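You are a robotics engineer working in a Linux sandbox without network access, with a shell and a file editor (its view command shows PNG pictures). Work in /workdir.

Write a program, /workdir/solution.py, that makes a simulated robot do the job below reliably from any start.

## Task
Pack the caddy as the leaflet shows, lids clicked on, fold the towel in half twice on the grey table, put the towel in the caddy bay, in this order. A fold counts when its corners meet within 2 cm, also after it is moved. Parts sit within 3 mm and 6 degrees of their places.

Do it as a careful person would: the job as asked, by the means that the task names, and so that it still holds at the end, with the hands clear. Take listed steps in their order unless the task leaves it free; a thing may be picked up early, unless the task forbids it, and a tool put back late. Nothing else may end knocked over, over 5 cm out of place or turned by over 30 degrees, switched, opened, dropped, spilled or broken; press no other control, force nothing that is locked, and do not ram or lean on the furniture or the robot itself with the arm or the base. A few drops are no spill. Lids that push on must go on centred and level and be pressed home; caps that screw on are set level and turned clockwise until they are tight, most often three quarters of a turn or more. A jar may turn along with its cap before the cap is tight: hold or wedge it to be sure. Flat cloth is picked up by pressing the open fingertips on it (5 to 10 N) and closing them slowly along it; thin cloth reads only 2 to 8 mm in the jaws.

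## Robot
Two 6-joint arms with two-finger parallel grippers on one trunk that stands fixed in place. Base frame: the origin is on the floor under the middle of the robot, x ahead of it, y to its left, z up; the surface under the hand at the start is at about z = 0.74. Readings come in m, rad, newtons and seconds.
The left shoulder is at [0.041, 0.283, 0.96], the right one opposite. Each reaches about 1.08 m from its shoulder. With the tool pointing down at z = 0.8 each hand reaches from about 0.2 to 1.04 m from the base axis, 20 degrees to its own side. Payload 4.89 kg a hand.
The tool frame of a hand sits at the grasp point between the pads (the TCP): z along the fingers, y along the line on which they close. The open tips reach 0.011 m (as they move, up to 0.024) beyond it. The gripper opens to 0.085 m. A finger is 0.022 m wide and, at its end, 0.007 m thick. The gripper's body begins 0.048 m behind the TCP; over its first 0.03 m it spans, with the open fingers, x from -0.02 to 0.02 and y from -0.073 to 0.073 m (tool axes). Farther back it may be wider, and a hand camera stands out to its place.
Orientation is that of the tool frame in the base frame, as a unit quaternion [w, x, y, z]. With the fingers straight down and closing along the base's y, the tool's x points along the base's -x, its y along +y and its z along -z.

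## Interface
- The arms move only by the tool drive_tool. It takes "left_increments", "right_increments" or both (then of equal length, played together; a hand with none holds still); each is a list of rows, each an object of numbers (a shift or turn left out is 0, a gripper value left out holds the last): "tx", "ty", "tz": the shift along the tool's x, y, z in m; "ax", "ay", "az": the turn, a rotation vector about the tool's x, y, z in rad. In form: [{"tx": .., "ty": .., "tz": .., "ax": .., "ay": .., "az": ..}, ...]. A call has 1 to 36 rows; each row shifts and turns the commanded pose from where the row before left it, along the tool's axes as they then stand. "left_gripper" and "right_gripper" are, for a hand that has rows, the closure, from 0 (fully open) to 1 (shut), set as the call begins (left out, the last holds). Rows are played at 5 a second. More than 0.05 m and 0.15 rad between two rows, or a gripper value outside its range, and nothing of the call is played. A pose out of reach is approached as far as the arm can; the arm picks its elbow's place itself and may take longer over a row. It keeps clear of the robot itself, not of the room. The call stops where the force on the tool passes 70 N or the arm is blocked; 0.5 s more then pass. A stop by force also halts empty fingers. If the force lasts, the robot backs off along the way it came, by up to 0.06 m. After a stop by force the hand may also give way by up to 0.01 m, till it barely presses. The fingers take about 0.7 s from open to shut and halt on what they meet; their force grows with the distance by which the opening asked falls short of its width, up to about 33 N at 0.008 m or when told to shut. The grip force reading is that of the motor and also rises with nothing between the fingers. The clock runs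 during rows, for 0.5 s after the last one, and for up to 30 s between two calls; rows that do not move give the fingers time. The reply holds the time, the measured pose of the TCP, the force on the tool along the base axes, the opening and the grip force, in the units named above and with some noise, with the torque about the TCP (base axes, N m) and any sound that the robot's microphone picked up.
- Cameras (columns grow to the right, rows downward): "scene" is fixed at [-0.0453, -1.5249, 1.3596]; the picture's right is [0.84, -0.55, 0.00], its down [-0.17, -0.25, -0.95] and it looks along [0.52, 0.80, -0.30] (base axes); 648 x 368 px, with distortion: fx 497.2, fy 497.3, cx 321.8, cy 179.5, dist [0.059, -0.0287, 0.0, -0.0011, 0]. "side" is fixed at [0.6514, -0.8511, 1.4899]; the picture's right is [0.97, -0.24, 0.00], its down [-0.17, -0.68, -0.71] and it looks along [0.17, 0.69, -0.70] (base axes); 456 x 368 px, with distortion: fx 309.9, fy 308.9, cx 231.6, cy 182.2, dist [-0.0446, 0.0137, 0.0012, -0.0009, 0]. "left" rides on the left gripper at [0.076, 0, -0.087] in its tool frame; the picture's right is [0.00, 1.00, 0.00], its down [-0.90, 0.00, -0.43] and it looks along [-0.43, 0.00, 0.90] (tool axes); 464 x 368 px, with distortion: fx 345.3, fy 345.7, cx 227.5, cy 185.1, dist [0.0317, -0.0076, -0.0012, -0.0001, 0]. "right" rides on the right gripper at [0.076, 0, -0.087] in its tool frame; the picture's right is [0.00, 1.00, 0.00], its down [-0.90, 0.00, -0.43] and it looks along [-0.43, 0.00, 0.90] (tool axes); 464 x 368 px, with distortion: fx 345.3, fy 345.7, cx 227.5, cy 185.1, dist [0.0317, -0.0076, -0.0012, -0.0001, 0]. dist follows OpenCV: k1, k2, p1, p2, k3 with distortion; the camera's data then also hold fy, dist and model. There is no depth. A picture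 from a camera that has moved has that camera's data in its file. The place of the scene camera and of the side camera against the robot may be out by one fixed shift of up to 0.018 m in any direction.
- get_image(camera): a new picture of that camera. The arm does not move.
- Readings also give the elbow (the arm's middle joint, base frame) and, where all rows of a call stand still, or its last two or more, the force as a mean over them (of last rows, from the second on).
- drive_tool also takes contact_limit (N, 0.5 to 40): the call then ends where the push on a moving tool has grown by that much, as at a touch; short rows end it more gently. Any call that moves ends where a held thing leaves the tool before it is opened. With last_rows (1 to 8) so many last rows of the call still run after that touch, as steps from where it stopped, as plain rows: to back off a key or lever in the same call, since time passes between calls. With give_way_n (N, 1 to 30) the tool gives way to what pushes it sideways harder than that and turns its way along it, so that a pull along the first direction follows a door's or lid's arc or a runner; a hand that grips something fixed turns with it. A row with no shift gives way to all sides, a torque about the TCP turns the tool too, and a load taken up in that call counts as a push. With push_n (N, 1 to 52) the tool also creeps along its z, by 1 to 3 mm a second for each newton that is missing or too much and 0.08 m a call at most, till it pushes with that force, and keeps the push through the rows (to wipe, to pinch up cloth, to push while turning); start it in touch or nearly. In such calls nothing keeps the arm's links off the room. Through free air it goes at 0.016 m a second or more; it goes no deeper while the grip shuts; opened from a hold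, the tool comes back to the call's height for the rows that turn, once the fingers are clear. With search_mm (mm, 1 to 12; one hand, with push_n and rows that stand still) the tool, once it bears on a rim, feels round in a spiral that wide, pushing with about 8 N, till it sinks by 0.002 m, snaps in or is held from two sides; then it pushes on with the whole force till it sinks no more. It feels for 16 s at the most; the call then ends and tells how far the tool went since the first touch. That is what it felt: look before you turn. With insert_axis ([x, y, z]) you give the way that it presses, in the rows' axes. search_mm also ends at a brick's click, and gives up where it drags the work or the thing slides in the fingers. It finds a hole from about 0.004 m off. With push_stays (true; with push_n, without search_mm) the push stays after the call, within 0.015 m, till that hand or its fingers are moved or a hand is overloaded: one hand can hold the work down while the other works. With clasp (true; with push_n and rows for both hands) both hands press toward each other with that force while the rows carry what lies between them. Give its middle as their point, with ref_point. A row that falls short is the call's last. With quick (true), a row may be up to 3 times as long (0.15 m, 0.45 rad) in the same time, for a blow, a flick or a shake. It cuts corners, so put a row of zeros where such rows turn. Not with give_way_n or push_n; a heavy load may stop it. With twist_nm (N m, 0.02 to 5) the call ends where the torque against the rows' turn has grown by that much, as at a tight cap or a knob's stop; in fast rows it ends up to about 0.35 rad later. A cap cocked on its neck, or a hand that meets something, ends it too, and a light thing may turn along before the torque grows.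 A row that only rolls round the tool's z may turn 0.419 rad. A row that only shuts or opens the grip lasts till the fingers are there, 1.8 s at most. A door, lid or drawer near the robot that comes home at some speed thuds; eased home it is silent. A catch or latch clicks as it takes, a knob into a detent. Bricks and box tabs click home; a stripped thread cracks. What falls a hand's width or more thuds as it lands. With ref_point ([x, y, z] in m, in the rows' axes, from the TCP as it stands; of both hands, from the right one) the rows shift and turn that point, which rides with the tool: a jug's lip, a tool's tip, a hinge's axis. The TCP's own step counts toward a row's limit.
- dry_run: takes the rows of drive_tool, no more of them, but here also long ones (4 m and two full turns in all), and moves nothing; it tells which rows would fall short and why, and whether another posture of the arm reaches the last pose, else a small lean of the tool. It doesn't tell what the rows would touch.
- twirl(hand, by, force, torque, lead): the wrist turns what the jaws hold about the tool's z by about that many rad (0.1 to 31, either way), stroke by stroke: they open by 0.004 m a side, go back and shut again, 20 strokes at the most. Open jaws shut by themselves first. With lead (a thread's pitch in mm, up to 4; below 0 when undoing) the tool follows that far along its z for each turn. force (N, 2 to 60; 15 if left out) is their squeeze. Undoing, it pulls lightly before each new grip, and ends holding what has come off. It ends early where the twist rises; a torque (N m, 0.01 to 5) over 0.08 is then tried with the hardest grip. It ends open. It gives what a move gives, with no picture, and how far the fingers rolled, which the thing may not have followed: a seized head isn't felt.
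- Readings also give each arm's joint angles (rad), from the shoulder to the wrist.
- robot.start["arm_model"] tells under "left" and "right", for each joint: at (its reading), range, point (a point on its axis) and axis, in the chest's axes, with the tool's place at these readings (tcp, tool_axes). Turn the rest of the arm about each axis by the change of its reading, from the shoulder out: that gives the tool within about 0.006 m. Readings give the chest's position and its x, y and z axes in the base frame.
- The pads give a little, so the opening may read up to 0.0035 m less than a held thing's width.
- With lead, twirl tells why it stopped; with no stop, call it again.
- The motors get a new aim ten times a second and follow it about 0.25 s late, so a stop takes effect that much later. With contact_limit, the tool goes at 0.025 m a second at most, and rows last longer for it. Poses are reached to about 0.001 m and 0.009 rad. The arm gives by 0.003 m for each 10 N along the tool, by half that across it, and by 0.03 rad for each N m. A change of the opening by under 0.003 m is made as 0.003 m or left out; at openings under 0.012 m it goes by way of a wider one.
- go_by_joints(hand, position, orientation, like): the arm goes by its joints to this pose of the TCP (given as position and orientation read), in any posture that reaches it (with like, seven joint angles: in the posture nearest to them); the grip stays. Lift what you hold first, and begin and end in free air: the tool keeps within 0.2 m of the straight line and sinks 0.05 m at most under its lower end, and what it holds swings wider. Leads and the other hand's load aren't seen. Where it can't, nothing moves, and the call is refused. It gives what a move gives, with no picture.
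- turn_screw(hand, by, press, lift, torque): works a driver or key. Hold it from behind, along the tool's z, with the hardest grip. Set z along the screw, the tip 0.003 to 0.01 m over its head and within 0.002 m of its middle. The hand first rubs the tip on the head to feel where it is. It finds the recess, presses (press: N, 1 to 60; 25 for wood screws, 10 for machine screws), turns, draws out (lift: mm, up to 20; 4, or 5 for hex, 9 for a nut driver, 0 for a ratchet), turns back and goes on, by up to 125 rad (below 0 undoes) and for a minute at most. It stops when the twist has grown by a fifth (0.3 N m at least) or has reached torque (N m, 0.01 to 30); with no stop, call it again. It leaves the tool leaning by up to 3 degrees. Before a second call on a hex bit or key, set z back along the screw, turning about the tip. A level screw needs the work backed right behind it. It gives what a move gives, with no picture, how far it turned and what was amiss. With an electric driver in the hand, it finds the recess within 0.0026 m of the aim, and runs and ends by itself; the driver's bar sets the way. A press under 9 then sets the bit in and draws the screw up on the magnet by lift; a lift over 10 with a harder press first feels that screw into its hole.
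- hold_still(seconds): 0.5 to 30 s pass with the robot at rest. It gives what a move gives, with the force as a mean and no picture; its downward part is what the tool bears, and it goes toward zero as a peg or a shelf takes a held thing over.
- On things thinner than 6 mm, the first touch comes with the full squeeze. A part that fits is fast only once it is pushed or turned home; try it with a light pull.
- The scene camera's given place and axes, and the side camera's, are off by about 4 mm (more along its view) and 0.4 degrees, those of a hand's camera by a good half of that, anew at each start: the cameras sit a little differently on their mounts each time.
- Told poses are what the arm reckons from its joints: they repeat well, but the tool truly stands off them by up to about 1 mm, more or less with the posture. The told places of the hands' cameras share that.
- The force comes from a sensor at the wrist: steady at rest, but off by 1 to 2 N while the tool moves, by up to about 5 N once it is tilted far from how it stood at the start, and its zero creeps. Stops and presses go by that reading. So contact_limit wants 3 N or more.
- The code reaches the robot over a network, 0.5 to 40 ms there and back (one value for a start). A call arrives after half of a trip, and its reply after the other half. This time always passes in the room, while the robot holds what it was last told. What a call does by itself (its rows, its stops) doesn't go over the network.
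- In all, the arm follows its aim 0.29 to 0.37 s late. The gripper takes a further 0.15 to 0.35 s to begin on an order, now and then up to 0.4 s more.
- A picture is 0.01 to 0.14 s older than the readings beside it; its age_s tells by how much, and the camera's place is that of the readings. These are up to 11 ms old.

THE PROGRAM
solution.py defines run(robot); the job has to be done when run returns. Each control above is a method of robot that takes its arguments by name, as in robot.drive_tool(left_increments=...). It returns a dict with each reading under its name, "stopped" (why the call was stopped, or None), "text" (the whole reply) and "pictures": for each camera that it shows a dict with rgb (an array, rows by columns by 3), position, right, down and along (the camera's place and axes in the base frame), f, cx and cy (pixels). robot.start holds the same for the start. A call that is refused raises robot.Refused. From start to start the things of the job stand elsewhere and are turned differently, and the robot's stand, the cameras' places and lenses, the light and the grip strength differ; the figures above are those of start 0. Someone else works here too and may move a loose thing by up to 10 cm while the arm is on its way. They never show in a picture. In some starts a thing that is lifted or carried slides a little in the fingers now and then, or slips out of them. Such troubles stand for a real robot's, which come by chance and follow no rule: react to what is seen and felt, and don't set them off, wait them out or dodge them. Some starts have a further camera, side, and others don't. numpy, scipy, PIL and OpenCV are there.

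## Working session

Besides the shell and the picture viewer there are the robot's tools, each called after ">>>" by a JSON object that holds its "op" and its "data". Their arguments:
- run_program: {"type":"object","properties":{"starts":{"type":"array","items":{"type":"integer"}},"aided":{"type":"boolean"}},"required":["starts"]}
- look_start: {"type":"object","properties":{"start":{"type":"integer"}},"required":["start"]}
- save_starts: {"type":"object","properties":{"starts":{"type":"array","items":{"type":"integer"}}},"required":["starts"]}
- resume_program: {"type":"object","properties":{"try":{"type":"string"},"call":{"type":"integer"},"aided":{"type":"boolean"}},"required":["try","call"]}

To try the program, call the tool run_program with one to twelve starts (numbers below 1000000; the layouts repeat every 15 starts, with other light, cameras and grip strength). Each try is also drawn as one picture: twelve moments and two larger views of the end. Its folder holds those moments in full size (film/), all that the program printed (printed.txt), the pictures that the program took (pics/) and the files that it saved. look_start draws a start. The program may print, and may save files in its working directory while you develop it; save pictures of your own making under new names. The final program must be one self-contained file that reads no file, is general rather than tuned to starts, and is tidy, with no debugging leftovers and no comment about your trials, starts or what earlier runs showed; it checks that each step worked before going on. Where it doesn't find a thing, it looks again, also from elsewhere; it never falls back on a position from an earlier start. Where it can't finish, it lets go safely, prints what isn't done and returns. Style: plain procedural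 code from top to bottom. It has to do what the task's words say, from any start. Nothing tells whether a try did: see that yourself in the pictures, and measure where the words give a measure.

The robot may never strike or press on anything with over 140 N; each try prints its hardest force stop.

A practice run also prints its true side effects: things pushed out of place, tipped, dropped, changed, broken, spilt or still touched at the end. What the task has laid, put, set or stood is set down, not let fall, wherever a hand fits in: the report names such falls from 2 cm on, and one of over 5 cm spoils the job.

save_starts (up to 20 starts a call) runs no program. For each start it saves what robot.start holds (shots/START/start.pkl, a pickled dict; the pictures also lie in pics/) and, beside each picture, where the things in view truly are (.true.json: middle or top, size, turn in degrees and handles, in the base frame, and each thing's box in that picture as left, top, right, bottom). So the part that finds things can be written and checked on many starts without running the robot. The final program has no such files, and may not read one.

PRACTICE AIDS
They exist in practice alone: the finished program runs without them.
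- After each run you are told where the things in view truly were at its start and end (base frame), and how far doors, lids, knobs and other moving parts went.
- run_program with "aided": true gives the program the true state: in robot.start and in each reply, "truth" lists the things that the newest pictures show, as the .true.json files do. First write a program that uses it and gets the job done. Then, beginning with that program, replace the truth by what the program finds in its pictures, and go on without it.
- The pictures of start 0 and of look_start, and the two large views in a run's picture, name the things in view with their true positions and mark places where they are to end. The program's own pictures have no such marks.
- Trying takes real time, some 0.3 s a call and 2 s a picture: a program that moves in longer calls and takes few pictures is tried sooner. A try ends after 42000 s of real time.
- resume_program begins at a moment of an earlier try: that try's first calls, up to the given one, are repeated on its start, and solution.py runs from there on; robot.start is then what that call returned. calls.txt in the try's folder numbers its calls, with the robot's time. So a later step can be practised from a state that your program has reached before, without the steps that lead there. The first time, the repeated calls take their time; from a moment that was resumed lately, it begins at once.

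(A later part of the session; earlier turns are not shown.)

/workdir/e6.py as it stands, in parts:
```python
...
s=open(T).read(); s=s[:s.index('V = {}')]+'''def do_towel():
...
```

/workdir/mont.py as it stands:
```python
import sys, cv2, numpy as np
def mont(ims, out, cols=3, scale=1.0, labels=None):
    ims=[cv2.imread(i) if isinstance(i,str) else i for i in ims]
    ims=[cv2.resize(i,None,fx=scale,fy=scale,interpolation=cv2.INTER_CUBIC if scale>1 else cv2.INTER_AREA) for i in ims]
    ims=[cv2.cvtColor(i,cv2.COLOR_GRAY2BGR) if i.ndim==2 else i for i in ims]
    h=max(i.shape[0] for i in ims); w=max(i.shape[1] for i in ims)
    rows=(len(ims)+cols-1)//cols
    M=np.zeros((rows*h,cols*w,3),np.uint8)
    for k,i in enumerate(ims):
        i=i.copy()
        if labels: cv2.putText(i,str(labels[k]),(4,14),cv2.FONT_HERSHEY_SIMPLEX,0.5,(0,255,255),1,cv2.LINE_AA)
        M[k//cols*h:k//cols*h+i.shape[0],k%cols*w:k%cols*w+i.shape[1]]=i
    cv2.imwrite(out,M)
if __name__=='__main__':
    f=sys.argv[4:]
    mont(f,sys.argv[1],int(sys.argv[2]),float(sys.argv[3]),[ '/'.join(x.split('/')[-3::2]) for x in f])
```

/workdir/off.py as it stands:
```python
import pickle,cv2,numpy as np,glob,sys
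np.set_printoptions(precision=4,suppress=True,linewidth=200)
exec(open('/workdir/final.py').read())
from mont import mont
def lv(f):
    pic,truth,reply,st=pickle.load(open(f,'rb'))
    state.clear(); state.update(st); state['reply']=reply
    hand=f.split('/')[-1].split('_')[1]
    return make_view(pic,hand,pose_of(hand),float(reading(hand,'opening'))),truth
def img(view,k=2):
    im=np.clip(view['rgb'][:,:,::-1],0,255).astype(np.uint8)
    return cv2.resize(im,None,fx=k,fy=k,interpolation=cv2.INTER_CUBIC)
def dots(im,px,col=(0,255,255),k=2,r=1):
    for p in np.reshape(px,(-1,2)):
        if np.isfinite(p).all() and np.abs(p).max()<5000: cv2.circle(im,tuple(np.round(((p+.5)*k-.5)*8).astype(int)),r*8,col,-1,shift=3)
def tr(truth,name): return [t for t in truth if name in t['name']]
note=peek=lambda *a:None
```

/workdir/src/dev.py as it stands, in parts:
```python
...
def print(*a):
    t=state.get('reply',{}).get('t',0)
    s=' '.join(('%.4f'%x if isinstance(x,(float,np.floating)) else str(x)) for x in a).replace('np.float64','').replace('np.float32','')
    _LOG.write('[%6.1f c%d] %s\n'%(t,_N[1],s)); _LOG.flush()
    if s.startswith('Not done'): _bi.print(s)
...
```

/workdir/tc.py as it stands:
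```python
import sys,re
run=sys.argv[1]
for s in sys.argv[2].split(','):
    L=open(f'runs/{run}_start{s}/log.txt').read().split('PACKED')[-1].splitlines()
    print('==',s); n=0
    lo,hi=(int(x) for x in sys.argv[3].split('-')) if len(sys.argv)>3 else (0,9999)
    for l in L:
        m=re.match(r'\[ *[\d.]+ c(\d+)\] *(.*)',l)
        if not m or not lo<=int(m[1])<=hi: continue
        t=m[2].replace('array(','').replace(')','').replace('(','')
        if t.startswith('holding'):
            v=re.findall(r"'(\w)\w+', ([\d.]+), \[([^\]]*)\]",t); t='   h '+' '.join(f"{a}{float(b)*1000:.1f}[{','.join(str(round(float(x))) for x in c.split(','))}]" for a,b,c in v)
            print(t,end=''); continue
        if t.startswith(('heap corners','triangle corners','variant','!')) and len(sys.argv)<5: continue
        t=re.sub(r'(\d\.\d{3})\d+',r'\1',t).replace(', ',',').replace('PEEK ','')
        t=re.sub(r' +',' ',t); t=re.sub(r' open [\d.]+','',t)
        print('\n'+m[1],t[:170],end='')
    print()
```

```bash
cd /workdir && python3 tc.py 022 96,104 2>&1 | cut -c1-230
```

```text
== 96

379 survey [[876,424,3],[890,267,2],[762,206,20],[639,424,3]] d [158,247,237,143,296,251] top 57 tips []
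379 near corners [0.64 0.427] [0.7 0.245] 0.191 area 0.451
381 close look [ 2.261 -1.894]
384 pressed 0.003 [-0.5 0. 2.4]
389 pinched [[876,424,3],[890,267,2],[762,206,20],[670,406,2]] d [158,247,207,143,260,221] top 57 tips [[670,405,2]]   h l4.1[0,1,5]   h l4.1[0,1,0]   h l4.1[0,0,0]
395 trailed [[858,62,3],[699,17,3],[667,248,3],[822,443,40]] d [165,267,384,233,445,252] top 50 tips [[820,442,39]]
395 trail length 0.442 [0.701 0.016]
397 close look [-0.952 1.238]
400 pressed 0.002 [-0.5 0.3 6. ]
405 pinched [[858,62,3],[705,54,3],[667,249,3],[822,443,40]] d [153,267,384,199,408,251] top 50 tips [[820,442,39],[707,55,2]]   h r4.1[0,-2,7] l4.1[0,-1,0]   h r4.1[0,-1,0] l4.1[0,0,0]   h r4.1[0,1,0] l4.1[1,0,0]
408 hang2 [[669,58,3],[515,-47,112],[452,167,-16],[518,356,109]] d [216,244,350,257,403,236] top 124 tips [[515,357,108],[514,-47,111]]   h r4.1[0,0,0] l4.1[0,0,1]
410 draped [[816,51,3],[855,-47,13],[719,156,7],[857,353,13]] d [106,143,305,244,400,241] top 43 tips [[855,353,13],[855,-47,12]]   h l4.1[0,1,0]   h l4.1[0,1,0]   h l4.1[0,-1,1]
421 trailed [[765,199,3],[763,-20,3],[756,342,3],[824,444,42]] d [219,143,255,362,470,129] top 52 tips [[821,443,41]]
426 close look [-1.208 2.666]
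429 pressed 0.004 [ 0.1 -0.5 2.5]
434 pinched [[765,199,3],[770,19,2],[755,341,3],[835,470,3]] d [180,142,280,322,456,152] top 28 tips [[770,20,2]]   h l4.1[-1,-1,4]   h l4.1[0,1,-1]   h l4.1[0,0,1]
440 trailed [[916,252,3],[819,442,39],[664,97,8],[704,10,19]] d [216,296,322,379,447,96] top 50 tips [[819,443,39]]
440 trail length 0.451 [0.708 0.005]
442 close look [0.818 3.545]
445 pressed 0.003 [-0.1 -1.4 2. ]
450 pinched [[916,252,3],[819,442,39],[664,98,8],[702,42,22]] d [216,295,300,379,417,69] top 50 tips [[819,442,39],[703,46,2]]   h r4.8[1,-2,6] l4.1[0,0,1]   h r4.8[0,0,-1] l4.1[1,-1,0]   h r4.4[1,0,0] l4.1[0,-1,1]
453 hang2 [[642,249,-73],[515,355,110],[440,57,-93],[513,-47,132]] d [247,279,382,368,403,258] top 132 tips [[515,356,109],[515,-47,111]]   h r4.4[0,0,0] l3.6[0,0,0]
455 draped [[664,259,3],[855,353,13],[628,56,5],[852,-48,33]] d [213,206,361,374,402,249] top 33 tips [[855,354,12],[855,-47,12]]   h l4.1[0,2,0]
460 beneath True 0.202
462 close look [ 3.830 -1.083]
465 pressed 0.002 [-0.1 -0.6 4.6]
470 pinched [[711,249,4],[855,354,22],[629,65,5],[867,-65,16]] d [179,201,351,367,419,271] top 32 tips [[855,354,20],[711,248,2]]   h r3.2[0,-1,6] l4.1[1,2,0]   h r3.2[0,0,1] l4.1[0,0,0]   h r3.2[0,3,0] l4.1[0,-4,1]
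473 hang2 [[512,-43,288],[513,168,288],[494,228,-20],[485,-31,-87]] d [211,411,376,314,425,268] top 299 tips [[514,167,287],[512,-44,287]]   h r3.2[1,3,0] l4.1[0,-4,2]
475 draped [[960,-41,13],[947,169,15],[683,258,6],[582,3,16]] d [210,408,381,279,401,274] top 27 tips [[948,169,14],[960,-43,12]]
479 near corners [0.681 0.257] [0.582 0.003] 0.272 area 0.826
479 Trying again: the towel doesn't lie open
485 survey [[984,-51,7],[994,180,3],[685,258,6],[583,3,16]] d [231,430,405,319,448,275] top 31 tips []
485 near corners [0.682 0.257] [0.584 0.001 ] 0.273 area 0.825
487 close look [ 2.165 -2.100]
490 pressed 0.003 [-0.6 0.8 2.4]
495 pinched [[984,-51,7],[995,180,3],[692,225,16],[583,5,16]] d [231,402,405,307,448,246] top 31 tips [[696,223,2]]   h l3.2[0,3,6]   h l2.7[-1,2,0]   h l2.7[0,-1,0]
501 trailed [[721,-13,8],[756,199,3],[819,443,55],[741,319,3]] d [215,469,333,257,121,155] top 55 tips [[823,443,40]]
501 trail length 0.468 [ 0.723 -0.015]
503 close look [-1.375 1.416]
506 pressed 0.003 [-0.2 -0.9 2.4]
511 pinched [[732,20,10],[756,200,3],[819,443,55],[741,319,3]] d [182,434,299,256,120,155] top 55 tips [[823,443,40],[733,22,2]]   h r4.4[0,-1,5] l2.7[0,0,1]   h r4.4[1,1,0] l2.7[0,0,0]   h r4.4[0,-1,0] l2.7[0,0,1]
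514 hang2 [[516,-46,120],[532,47,-110],[512,357,125],[447,248,-112]] d [249,403,381,390,218,269] top 125 tips [[515,355,110],[515,-48,111]]   h r4.4[0,-1,-1] l2.7[-1,0,0]
516 draped [[855,-43,22],[652,50,3],[850,356,26],[619,257,14]] d [224,399,382,365,210,252] top 26 tips [[854,354,12],[854,-45,13]]   h l2.7[0,1,0]
521 beneath False 0.253
523 close look [4.085 0.848]
526 pressed 0.002 [-0.3 0.1 2.2]
531 pinched [[853,-36,20],[649,56,3],[850,359,34],[657,251,18]] d [224,395,348,365,196,222] top 34 tips [[854,354,20],[660,252,1]]   h r5.6[0,-1,6] l2.7[0,2,0]   h r5.3[1,0,0] l2.7[0,0,0]   h r4.8[0,1,0] l2.7[0,0,1]
534 hang2 [[486,-49,-81],[486,194,-95],[513,164,301],[514,-45,305]] d [243,438,387,398,467,209] top 305 tips [[515,168,286],[514,-43,288]]   h r2.4[1,0,0] l2.7[-1,0,1]
536 draped [[591,-48,-10],[575,199,-15],[944,170,27],[956,-49,30]] d [248,417,367,373,457,219] top 32 tips [[947,174,12],[961,-47,14]]
540 near corners [0.575 0.197] [ 0.590 -0.069 ] 0.267 area 0.974
542 hem corners {'left': [0.561,0.199],'right': [ 0.564 ,-0.077]}
543 hem [[591,-48,-10],[577,199,-16],[978,195,3],[980,-65,3]] d [247,457,390,401,482,260] top 10 tips []
545 under [[591,-48,-10],[577,199,-16],[978,195,3],[980,-65,3]] d [247,457,390,401,482,260] top 10 tips []
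552 clasped [[594,-45,24],[573,191,32],[978,195,3],[980,-65,3]] d [237,453,387,406,482,260] top 32 tips [[594,165,23],[596,-43,23]]   h r4.4[3,2,0] l2.7[-3,3,0]   h r4.1[1,0,0] l2.7[1,0,0]   h r4.1[1,0,0] l2.7[0,0,1]
555 hang2 [[514,-43,283],[515,192,302],[480,201,-114],[499,-70,-113]] d [236,467,397,418,491,272] top 302 tips [[515,166,280],[515,-41,280]]   h r3.6[0,0,0] l2.7[0,0,0]
557 draped [[961,-41,39],[960,192,54],[578,203,2],[579,-70,0]] d [233,456,385,386,466,273] top 54 tips [[962,165,33],[963,-39,35]]   h r3.6[3,2,0] l2.7[-2,2,1]
560 lower corners [[0.577,0.204],[0.576,-0.072]]
561 back [[606,-41,57],[595,194,71],[578,203,1],[579,-70,0]] d [236,252,69,73,274,273] top 71 tips [[609,167,54],[610,-40,53]]   h r3.2[3,2,-1] l2.7[-4,2,0]
563 over [[604,-38,30],[591,195,37],[578,203,2],[579,-70,0]] d [233,244,50,38,268,273] top 37 tips [[612,169,29],[610,-37,28]]
565 opened [[601,-36,21],[581,194,25],[578,203,2],[579,-70,0]] d [231,241,46,25,265,273] top 36 tips []
569 fold1 [[594,-37,9],[578,200,4],[579,203,-2],[578,-70,1]] d [238,241,38,7,270,273] top 27 tips []
569 rectangle [0.208 0.281 0.210 0.279] ledges [0.007 0.012 ] angle 0.000
572 under [[594,-37,9],[578,200,4],[579,203,-2],[578,-70,1]] d [238,241,38,7,270,273] top 27 tips []
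578 clasped [[594,-37,9],[585,197,33],[590,199,28],[578,-69,1]] d [235,237,37,7,268,270] top 33 tips [[607,181,23]]   h l4.8[-3,3,1]
580 close look [ 0.5 -1.965]
583 pressed 0.007 [0.6 0.3 2.4]
589 pinched [[594,-36,9],[585,197,33],[590,198,28],[578,-69,2]] d [234,235,37,7,268,269] top 33 tips [[607,181,23],[763,163,5]]   h r8.3[1,3,4] l4.8[-3,3,1]   h r8.0[0,0,2] l4.8[-2,4,0]
592 over [[595,-37,8],[582,-55,42],[589,-62,41],[578,-69,2]] d [41,42,37,10,43,41] top 49 tips [[605,-43,34],[762,-42,22]]
596 far let go [[595,-37,7],[582,-54,42],[589,-62,41],[578,-70,3]] d [41,43,37,11,42,40] top 48 tips [[604,-43,34]]
598 opened [[595,-38,3],[575,-71,33],[581,-77,33],[582,-71,4]] d [49,51,35,8,30,30] top 39 tips []
602 fold2 [[598,-39,8],[573,-71,17],[578,-75,20],[580,-72,3]] d [42,43,38,7,16,17] top 38 tips []
602 rectangle [0.211 0.151 0.217 0.143 ] ledges [0.003 0.007 ] angle 0.000
604 under [[598,-39,8],[573,-71,17],[578,-75,20],[580,-72,3]] d [42,43,38,7,16,17] top 38 tips []
610 clasped [[615,-38,17],[582,-71,34],[587,-74,36],[590,-70,27]] d [50,49,42,6,11,10] top 43 tips [[607,-51,24]]   h r8.3[3,3,0]
610 low 0.040   h r7.7[0,0,-1]   h r7.1[1,-1,1]
613 in bay [[754,-389,24],[783,-411,61],[788,-407,59],[784,-408,52]] d [52,52,45,7,10,8] top 61 tips [[768,-394,40]]
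618 end [[753,-392,11],[781,-428,21],[784,-422,26],[784,-431,10]] d [47,46,50,8,12,18] top 43 tips []
618 rectangle [0.207 0.139 0.208 0.136 ] ledges [0.004 0.005] angle -10.888
618 wall 5081.728
== 104

424 survey [[865,443,3],[878,291,2],[720,183,3],[653,434,3]] d [153,298,212,191,267,260] top 58 tips []
424 near corners [0.654 0.434] [0.711 0.191] 0.249 area 0.434
426 close look [2.607 0.747]
429 pressed 0.003 [ 0.1 -0.2 2. ]
434 pinched [[865,443,3],[878,291,2],[721,222,3],[653,434,3]] d [153,264,212,171,267,223] top 58 tips [[729,220,2]]   h l3.4[0,0,4]   h l3.4[0,1,-1]   h l3.4[0,0,0]
440 trailed [[683,26,4],[791,119,3],[812,453,40],[712,234,29]] d [143,448,211,337,142,241] top 56 tips [[819,453,39]]
440 trail length 0.446 [0.682 0.028]
442 close look [2.375 0.458]
445 pressed 0.003 [ 0. -0.7 3.2]
450 pinched [[679,65,6],[792,119,3],[812,453,40],[712,234,29]] d [125,412,174,337,142,241] top 56 tips [[819,454,39],[681,66,2]]   h r3.0[0,-1,4] l3.4[0,0,0]   h r3.0[0,0,1] l3.4[0,0,-1]   h r2.7[0,0,1] l3.4[1,-1,0]
453 hang2 [[515,-36,115],[535,25,-12],[509,369,113],[436,284,-97]] d [142,405,392,367,290,238] top 128 tips [[516,366,111],[516,-36,110]]   h r2.7[0,0,1] l3.4[0,0,1]
455 draped [[854,-35,16],[752,20,12],[850,368,14],[619,278,7]] d [116,403,392,362,290,248] top 33 tips [[856,365,12],[855,-35,12]]   h l3.4[0,1,0]
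460 beneath False 0.251
462 close look [ 1.222 -1.277 ]
465 pressed 0.003 [ 0.1 -0.2 2.7]
470 pinched [[859,-45,11],[752,20,11],[849,365,22],[653,265,9]] d [125,410,372,359,264,220] top 36 tips [[856,365,20],[656,267,2]]   h r4.2[0,0,6] l3.4[0,1,-1]   h r4.2[1,0,0] l3.4[0,0,0]   h r4.2[1,0,0] l3.4[0,0,0]
473 hang2 [[547,-95,-82],[483,166,-98],[512,178,286],[516,-36,296]] d [269,460,384,385,444,214] top 304 tips [[514,184,285],[519,-33,288]]   h r4.2[0,1,1] l3.4[0,0,0]
475 draped [[580,-87,0],[568,186,-3],[945,179,13],[956,-38,18]] d [273,452,380,377,449,217] top 30 tips [[947,184,11],[960,-35,11]]
479 near corners [0.57 0.185] [ 0.581 -0.084] 0.269 area 0.986
481 hem corners {'left': [0.564 ,0.192],'right': [ 0.571,-0.085]}
482 hem [[580,-87,0],[568,186,-4],[975,196,3],[992,-58,4]] d [273,486,413,407,489,255] top 20 tips []
487 hem corners {'left': [0.564,0.193],'right': [ 0.571,-0.085]}
488 hem [[580,-87,0],[568,186,-4],[977,202,3],[992,-60,4]] d [273,491,413,409,490,262] top 14 tips []
493 hem corners {'left': [0.564,0.193],'right': [ 0.571,-0.084 ]}
494 hem [[580,-86,1],[570,187,0],[980,204,3],[992,-62,4]] d [273,494,413,410,490,266] top 8 tips []
496 under [[580,-86,1],[570,187,0],[980,204,3],[992,-62,4]] d [273,494,413,410,490,266] top 8 tips []
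503 clasped [[592,-81,30],[576,183,31],[980,204,3],[992,-62,4]] d [264,482,401,406,484,266] top 31 tips [[596,159,23],[603,-50,23]]   h r2.3[-1,5,1] l2.7[0,2,-2]   h r2.3[0,0,0] l2.7[0,0,-1]   h r2.3[0,0,1] l2.7[0,0,-1]
506 hang2 [[517,-59,293],[515,203,302],[512,221,-113],[509,-47,-123]] d [262,493,416,415,493,268] top 302 tips [[515,179,279],[516,-28,281]]   h r2.3[0,1,0] l2.7[0,0,-1]
508 draped [[964,-59,44],[961,200,55],[582,230,7],[576,-42,-21]] d [259,480,394,383,461,274] top 55 tips [[963,175,33],[964,-28,34]]   h r2.3[0,3,0] l2.7[0,0,-1]
511 lower corners [[0.577,0.231],[0.569,-0.046]]
512 back [[604,-57,66],[595,201,74],[582,230,7],[577,-42,-22]] d [258,294,93,74,262,274] top 74 tips [[611,177,54],[610,-27,54]]   h r2.3[0,0,0] l2.7[0,0,-1]   h r2.3[1,0,0] l2.7[1,0,0]
515 hang2 [[515,-59,293],[516,202,304],[485,223,-111],[504,-45,-123]] d [261,494,416,417,493,269] top 304 tips [[516,178,279],[516,-28,280]]   h r2.3[0,1,0] l2.7[0,0,-1]
517 draped [[971,-59,44],[960,200,57],[579,218,8],[575,-55,-4]] d [260,481,399,385,466,273] top 57 tips [[962,176,33],[972,-28,35]]   h r2.3[-1,3,1] l2.7[0,1,-1]
520 lower corners [[0.577,0.220],[0.572,-0.056]]
521 back [[603,-60,66],[595,204,75],[579,218,8],[575,-55,-4]] d [264,285,76,70,272,273] top 75 tips [[611,180,55],[611,-29,54]]   h r2.3[-2,5,1] l2.7[0,2,-1]
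523 over [[586,-52,36],[589,208,38],[579,218,8],[575,-55,-4]] d [260,272,42,33,267,273] top 38 tips [[613,184,28],[598,-22,28]]
525 opened [[585,-56,25],[587,207,36],[580,218,8],[575,-55,-4]] d [263,275,31,31,265,273] top 36 tips []
529 fold1 [[582,-59,10],[576,208,14],[579,218,6],[575,-55,-3]] d [267,277,15,13,264,273] top 16 tips []
529 rectangle [0.211 0.282 0.207 0.283] ledges [0. 0.007] angle 0.000
532 under [[582,-59,10],[576,208,14],[579,218,6],[575,-55,-3]] d [267,277,15,13,264,273] top 16 tips []
538 clasped [[582,-58,10],[602,195,27],[591,213,28],[573,-54,-2]] d [254,272,16,21,252,269] top 35 tips [[607,197,23]]   h l5.3[0,2,-1]
540 close look [-0.501 -1.831]
543 pressed 0.008 [1.2 1. 3.5]
549 pinched [[582,-58,10],[602,195,27],[591,213,29],[573,-54,-2]] d [254,272,16,21,252,269] top 35 tips [[607,197,23],[760,177,5]]   h r7.6[-1,2,5] l5.3[0,1,-1]   h r7.6[-6,-1,3] l4.9[7,2,-1]
552 over [[582,-59,10],[596,-25,34],[586,-50,40],[574,-55,-2]] d [44,32,15,28,52,44] top 46 tips [[603,-30,33],[760,-28,22]]
556 far let go [[582,-59,9],[594,-25,34],[584,-50,40],[574,-55,-2]] d [44,32,14,28,51,43] top 45 tips [[600,-30,33]]
558 opened [[583,-59,10],[588,-26,26],[580,-53,33],[574,-55,-2]] d [37,24,16,29,43,36] top 43 tips []
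562 fold2 [[583,-59,10],[572,-37,14],[578,-51,20],[574,-55,-2]] d [25,14,16,16,24,23] top 39 tips []
562 Trying again: a corner of the towel isn't square
568 survey [[583,-59,10],[572,-37,14],[578,-51,20],[574,-55,-2]] d [25,14,16,16,24,23] top 39 tips []
568 near corners [0.574 0.079 ] [ 0.574 -0.053 ] 0.132 area 0.259
570 close look [-2.076 13.014]
573 pressed 0.012 [ 0.8 -0.2 4. ]
579 pinched [[583,-59,8],[574,-49,7],[576,-55,19],[574,-54,-1]] d [13,14,14,14,9,20] top 38 tips [[749,-30,10]]   h l8.4[2,-1,6]   h l8.0[0,1,-1]   h l8.0[0,0,0]
585 trailed [[718,339,14],[701,343,6],[718,430,5],[751,282,8]] d [19,91,66,89,79,152] top 75 tips [[822,456,42]]
585 trail length 0.196 [0.811 0.26 ]
590 close look [-1.142 -4.095]
593 pressed 0.012 [ 0.1 -0.8 4.1]
599 pinched [[719,344,16],[700,347,7],[717,433,6],[753,279,9]] d [21,90,74,88,86,158] top 36 tips [[802,294,9]]   h l6.5[0,-1,1]   h l4.6[0,1,-1]   h l4.6[0,0,0]
605 trailed [[637,135,3],[815,40,3],[704,326,8],[770,443,54]] d [202,202,339,307,409,142] top 58 tips [[821,455,41]]
605 trail length 0.414 [0.816 0.041]
610 close look [-1.857 0.428]
613 pressed 0.003 [-0.4 0.1 1.9]
618 pinched [[637,135,3],[814,77,2],[704,326,8],[804,516,8]] d [186,202,416,272,439,215] top 37 tips [[812,79,2]]   h l5.3[0,-2,5]   h l5.3[0,1,-1]   h l5.3[0,0,0]
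624 trailed [[693,396,5],[826,450,39],[776,222,3],[777,-9,3]] d [148,193,414,236,463,231] top 51 tips [[824,451,38]]
624 trail length 0.461 [ 0.777 -0.008]
626 close look [1.619 0.571]
629 pressed 0.003 [0.6 0.2 2.5]
634 pinched [[693,396,5],[826,450,39],[776,222,3],[794,26,2]] d [148,193,384,236,427,197] top 51 tips [[824,451,38],[794,27,2]]   h r4.2[0,-1,5] l5.3[0,0,0]   h r4.2[0,0,0] l5.3[0,0,-1]   h r4.2[0,0,1] l5.3[0,0,0]
637 hang2 [[417,266,-87],[517,366,110],[629,54,-95],[518,-35,112]] d [243,300,375,390,401,251] top 122 tips [[516,367,109],[517,-35,110]]   h r4.2[0,0,0] l5.3[0,0,0]
639 draped [[631,263,5],[856,365,13],[659,51,4],[857,-34,13]] d [247,214,373,371,399,216] top 31 tips [[856,366,12],[855,-34,12]]   h l4.9[0,1,0]
644 beneath False 0.239
646 close look [ 2.263 -0.255]
649 pressed 0.003 [-0.1 0.6 3.1]
654 pinched [[675,256,7],[857,366,22],[660,67,4],[863,-42,3]] d [213,190,352,359,408,230] top 32 tips [[856,366,20],[676,258,2]]   h r3.0[-1,0,6] l4.9[0,1,0]   h r3.0[0,1,0] l5.3[0,0,-1]   h r3.0[0,0,0] l5.3[0,0,-1]
657 hang2 [[515,-36,292],[518,185,288],[534,236,-94],[484,-32,-114]] d [221,473,407,386,458,273] top 298 tips [[515,182,287],[517,-34,287]]   h r2.7[0,1,0] l5.3[0,0,0]
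659 draped [[960,-33,18],[951,185,12],[576,240,-3],[576,-33,-24]] d [218,472,386,379,435,274] top 22 tips [[948,182,11],[962,-31,13]]
663 near corners [0.576 0.237] [ 0.573 -0.028] 0.265 area 0.963
665 hem corners {'left': [0.568,0.239],'right': [ 0.563 ,-0.038]}
666 hem [[973,-49,6],[984,205,3],[576,240,-3],[573,-34,-22]] d [254,491,401,410,476,275] top 17 tips []
668 under [[973,-49,6],[984,205,3],[576,240,-3],[573,-34,-22]] d [254,491,401,410,476,275] top 17 tips []
675 clasped [[973,-49,6],[984,205,3],[583,236,31],[569,-31,35]] d [254,484,405,403,478,267] top 35 tips [[599,205,23],[595,-5,23]]   h r2.7[-1,5,1] l2.7[0,2,-1]   h r2.3[0,0,0] l2.7[0,0,0]   h r2.3[1,0,0] l2.7[0,0,0]
678 hang2 [[479,-70,-108],[485,195,-117],[519,208,298],[516,-55,307]] d [265,494,417,417,493,263] top 307 tips [[516,177,280],[517,-28,280]]   h r2.3[0,1,0] l2.7[0,0,0]
680 draped [[581,-63,-4],[579,208,14],[965,210,50],[956,-57,56]] d [272,474,380,388,463,267] top 57 tips [[964,179,33],[963,-27,32]]   h r2.3[0,4,1] l2.7[0,1,-1]
683 lower corners [[0.576,0.213],[0.576,-0.062]]
684 back [[581,-63,-4],[579,208,14],[599,209,69],[593,-54,76]] d [272,282,81,59,270,263] top 76 tips [[611,178,56],[611,-27,54]]   h r2.3[-1,5,1] l2.7[0,2,-1]
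686 over [[581,-63,-4],[580,208,14],[596,209,38],[583,-54,40]] d [272,276,45,29,263,263] top 40 tips [[611,178,28],[609,-27,29]]
688 opened [[581,-63,-4],[580,208,14],[582,208,28],[582,-53,36]] d [272,273,41,14,262,261] top 36 tips []
692 fold1 [[582,-64,-5],[578,210,6],[577,210,12],[573,-59,9]] d [274,275,17,6,269,269] top 12 tips []
692 rectangle [0.209 0.281 0.211 0.279 ] ledges [0. 0.] angle 0.000
695 under [[582,-64,-5],[578,210,6],[577,210,12],[573,-59,9]] d [274,275,17,6,269,269] top 12 tips []
701 clasped [[580,-61,-5],[590,206,29],[611,201,24],[572,-57,9]] d [269,265,17,22,264,261] top 34 tips [[608,192,23]]   h l5.7[0,2,-1]
703 close look [-0.500 -1.895]
706 pressed 0.008 [0.2 0.6 3.4]
709 CAP reached
709 wall 5400.387
```

```bash
cd /workdir && cat t_v.py; ls runs/022_start96 | awk -F_ '$1>=536' | tr '\n' ' '; python3 t_v.py a 022_96:540-618
```

```text
exec(open('off.py').read())
# usage: t_v.py out run_start:lo-hi ...
rows=[]
for a in sys.argv[2:]:
    d,r=a.split(':'); lo,hi=map(int,r.split('-'))
    fs=[f for f in sorted(glob.glob('runs/%s/*.pkl'%d.replace('_','_start'))) if lo<=int(f.split('/')[-1][:3])<=hi][:5]
    ims=[cv2.resize(img(lv(f)[0],1)[::-1,::-1],(348,276),interpolation=cv2.INTER_AREA) for f in fs]
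    ims+=[ims[0]*0]*(5-len(ims)); row=np.hstack(ims).copy(); cv2.putText(row,a,(2,16),0,.6,(0,255,255),2); rows.append(row)
cv2.imwrite('v/%s.png'%sys.argv[1],np.vstack(rows))
536_scene_draped.png 540_left_survey.pkl 542_right_survey.pkl 543_right_hem.png 545_scene_under.png 550_left_clasped.png 551_right_clasped.png 552_scene_clasped.png 555_scene_hang2.png 557_scene_draped.png 559_left_first_fold.pkl 560_right_first_fold.pkl 561_scene_back.png 563_scene_over.png 565_scene_opened.png 568_right_survey.pkl 569_right_fold1.png 572_scene_under.png 577_left_clasped.png 578_scene_clasped.png 580_right_edge_near.pkl 589_scene_pinched.png 592_scene_over.png 596_right_farletgo.png 598_scene_opened.png 601_right_survey.pkl 602_right_fold2.png 604_left_under.png 609_right_clasped.png 610_left_clasped.png 613_left_inbay.png 617_right_view_from.pkl 618_right_end.png calls.txt film film.png log.txt pics printed.txt solution.py 
```

View /workdir/v/a.png

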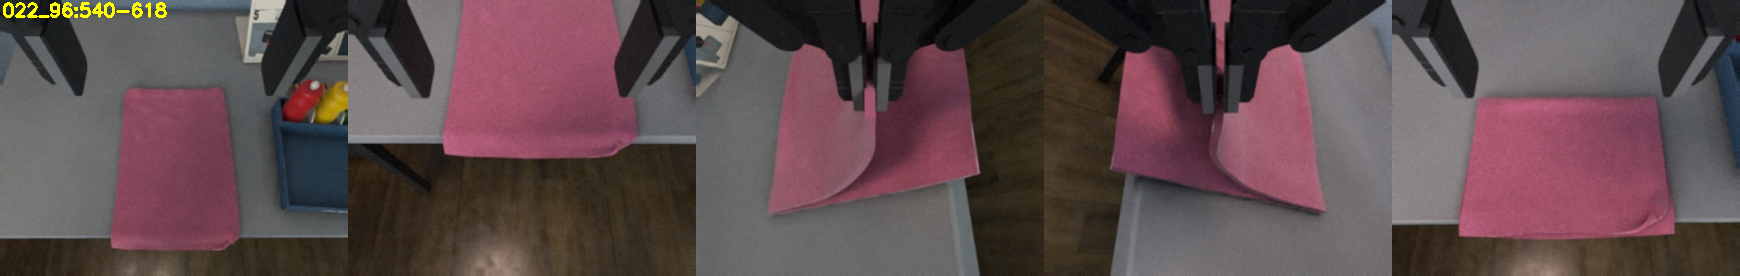

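```bash
cd /workdir && cat > t_m.py <<'EOF'
exec(open('off.py').read())
# usage: t_m.py out cols run_start:call,call,...   (pkl or png)
ims=[]
for a in sys.argv[3:]:
    d,r=a.split(':')
    for c in r.split(','):
        lo,hi=(map(int,c.split('-')) if '-' in c else (int(c),int(c)))
        for f in sorted(glob.glob('runs/%s/[0-9]*'%d.replace('_','_start'))):
            n=f.split('/')[-1]
            if not lo<=int(n.split('_')[0])<=hi or ('scene' in n and lo!=hi): continue
            im=img(lv(f)[0],1)[::-1,::-1] if f.endswith('pkl') else cv2.imread(f)
            im=cv2.resize(np.ascontiguousarray(im),(464,368)); cv2.putText(im,d+' '+n[:-4],(2,360),0,.5,(0,255,255),1); ims.append(im)
k=int(sys.argv[2]); ims+=[ims[0]*0]*(-len(ims)%k)
cv2.imwrite('v/%s.png'%sys.argv[1],np.vstack([np.hstack(ims[i:i+k]) for i in range(0,len(ims),k)]))
EOF
python3 t_m.py a 4 022_104:528,537,556,561,691,694,700,703
```

```text
(no output)
```

View /workdir/v/a.png

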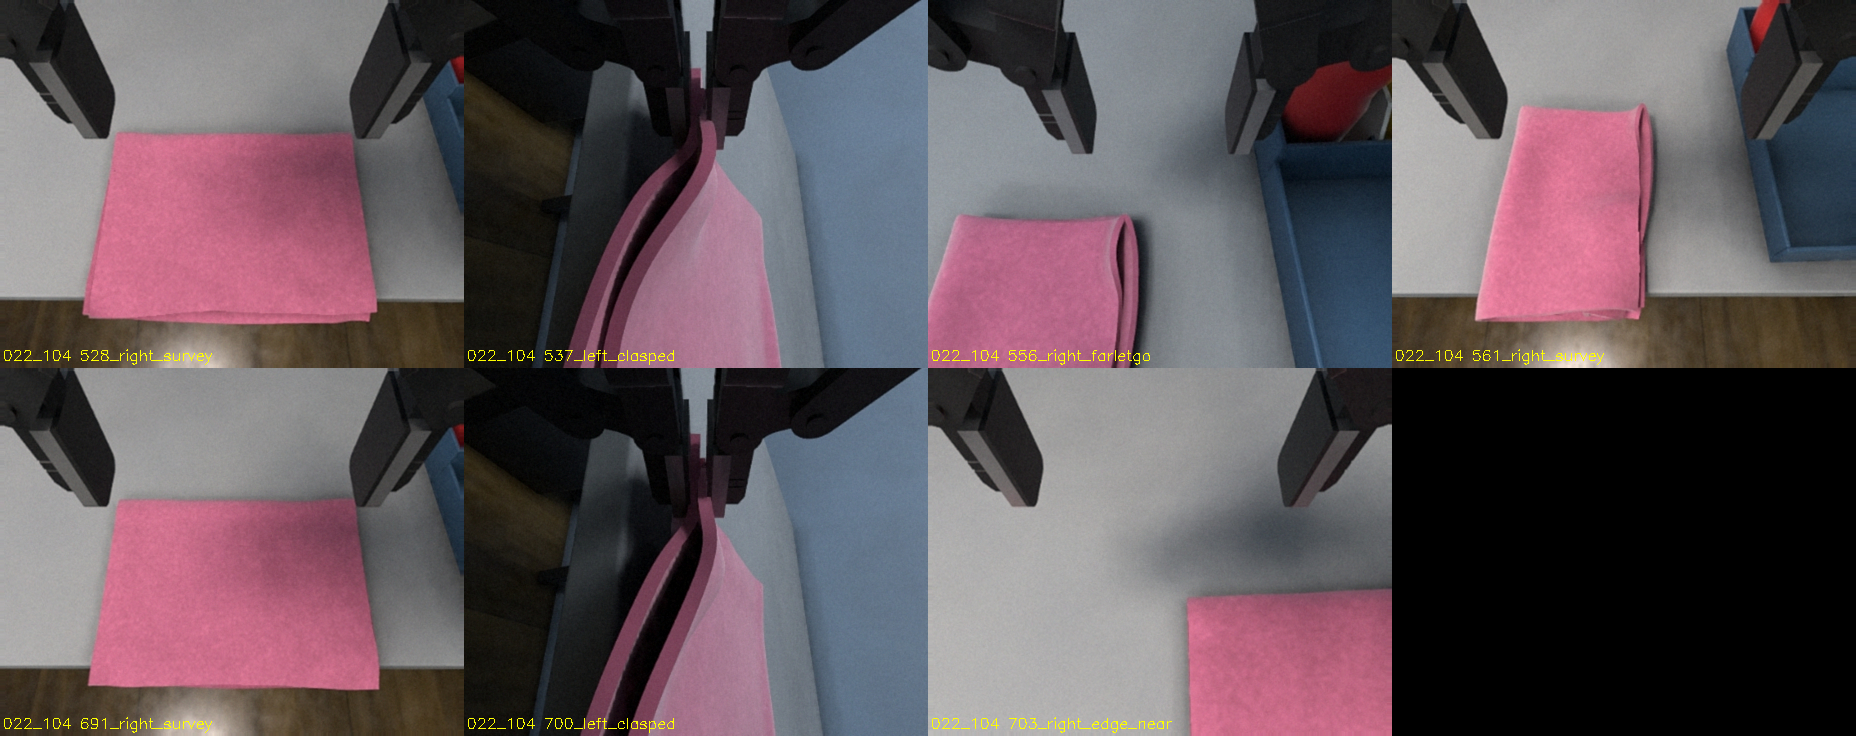

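```bash
cd /workdir && cat > t_n.py <<'EOF'
import re,sys,glob,numpy as np
for d in sys.argv[1:]:
  for f in sorted(glob.glob(f'runs/{d}*/log.txt')):
    st=0
    for l in open(f).read().split('\n'):
        m=re.search(r'PEEK (.*?) (\[\[.*?\]\]).*tips (.*)',l)
        if not m: continue
        c=np.array(eval(m.group(2))); t=eval(m.group(3)); tag=m.group(1)
        if tag=='back': up=sorted(np.argsort(-c[:,2])[:2],key=lambda k:-c[k,1]); ul=up[0]; ur=up[1]
        if tag=='opened' and st==0: op=c
        if tag=='fold1': c1=c; st=1
        elif tag=='clasped' and st==1:
            st=0; print(f.split('/')[1],'opened top',op[ul],'fold1 top',c1[ul],'3rd',c1[3-ul],'| clasp top',c[ul]-t[0],'3rd',c[3-ul]-t[0],'tip',t[0])
EOF
python3 t_n.py 019 021 022
```

```text
019_start72 opened top [580 154  24] fold1 top [578 158   5] 3rd [584 159  -8] | clasp top [-9 15  5] 3rd [-17  16   6] tip [609, 140, 23]
019_start78 opened top [578 150  21] fold1 top [579 154   0] 3rd [586 154 -11] | clasp top [-19  19   9] 3rd [-18  18   6] tip [606, 135, 23]
019_start79 opened top [581 152  20] fold1 top [579 156   6] 3rd [581 157  -7] | clasp top [-22   5  10] 3rd [-19   1   6] tip [609, 145, 23]
019_start82 opened top [580 149  22] fold1 top [579 153   6] 3rd [584 152  -8] | clasp top [-18  18   8] 3rd [-19  15   6] tip [610, 134, 23]
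021_start84 opened top [581 148  26] fold1 top [577 151   8] 3rd [567 137 -10] | clasp top [-21  -6   9] 3rd [-31 -19   9] tip [601, 141, 23]
021_start85 opened top [580 186  31] fold1 top [576 187  13] 3rd [581 200   1] | clasp top [-22   9   9] 3rd [-15  22   4] tip [606, 175, 23]
021_start86 opened top [583 208  19] fold1 top [582 213   5] 3rd [582 209  -9] | clasp top [-18   6   8] 3rd [-18   0   6] tip [608, 204, 23]
021_start87 opened top [584 153  18] fold1 top [583 157   9] 3rd [580 154  -6] | clasp top [-13  18   7] 3rd [-18  11   7] tip [607, 138, 23]
021_start88 opened top [580 154  23] fold1 top [577 156   6] 3rd [584 163  -4] | clasp top [-26  -4  11] 3rd [-19   1   7] tip [610, 151, 24]
021_start91 opened top [580 144  14] fold1 top [581 147   4] 3rd [586 139 -22] | clasp top [-7  8  4] 3rd [-24   4   9] tip [602, 128, 23]
021_start92 opened top [583 146  18] fold1 top [582 149   8] 3rd [578 144  -8] | clasp top [-15   9   7] 3rd [-20   1   7] tip [606, 140, 24]
021_start93 opened top [584 147  16] fold1 top [584 150   6] 3rd [581 146  -8] | clasp top [-16  15   7] 3rd [-19   8   6] tip [608, 133, 24]
021_start94 opened top [577 152  20] fold1 top [577 156   0] 3rd [584 155  -8] | clasp top [-25   8  11] 3rd [-16   5   5] tip [608, 144, 23]
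021_start95 opened top [579 190  18] fold1 top [579 194   5] 3rd [582 180 -23] | clasp top [-17  15   8] 3rd [-31  -1  12] tip [601, 175, 23]
022_start100 opened top [582 170  25] fold1 top [577 173   6] 3rd [583 172 -10] | clasp top [-17  19   8] 3rd [-19  19   6] tip [607, 153, 23]
022_start101 opened top [579 206  23] fold1 top [577 212  -1] 3rd [585 214  -8] | clasp top [-24  15  11] 3rd [-14  15   5] tip [606, 193, 23]
022_start102 opened top [579 152  21] fold1 top [578 156   7] 3rd [584 154 -11] | clasp top [-16  20   8] 3rd [-18  16   6] tip [605, 135, 23]
022_start103 opened top [580 150  19] fold1 top [579 155   4] 3rd [584 156  -9] | clasp top [-20  17   9] 3rd [-18  16   6] tip [607, 137, 23]
022_start104 opened top [587 207  36] fold1 top [576 208  14] 3rd [579 218   6] | clasp top [-5 -2  4] 3rd [-16  16   5] tip [607, 197, 23]
022_start104 opened top [582 208  28] fold1 top [577 210  12] 3rd [578 210   6] | clasp top [3 9 1] 3rd [-18  14   6] tip [608, 192, 23]
022_start105 opened top [579 153  23] fold1 top [576 155   5] 3rd [584 159  -7] | clasp top [-23  12  10] 3rd [-17  15   6] tip [609, 140, 24]
022_start106 opened top [585 156  34] fold1 top [575 158  -1] 3rd [584 167  -1] | clasp top [-27  10  11] 3rd [-16  17   4] tip [607, 144, 23]
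022_start107 opened top [582 152  18] fold1 top [582 154   8] 3rd [583 155  -9] | clasp top [-15  17   7] 3rd [-19  14   7] tip [608, 136, 23]
022_start96 opened top [581 194  25] fold1 top [578 200   4] 3rd [579 203  -2] | clasp top [-22  16  10] 3rd [-17  18   5] tip [607, 181, 23]
022_start97 opened top [579 149  21] fold1 top [578 155   2] 3rd [586 155 -10] | clasp top [-18  18  10] 3rd [-18  17   7] tip [608, 135, 23]
022_start98 opened top [575 151  18] fold1 top [576 153  -1] 3rd [585 159  -8] | clasp top [-24  11  11] 3rd [-15  13   6] tip [604, 139, 22]
022_start99 opened top [578 148  20] fold1 top [578 152   6] 3rd [583 151  -9] | clasp top [-17  18   8] 3rd [-18  14   6] tip [607, 134, 23]
```

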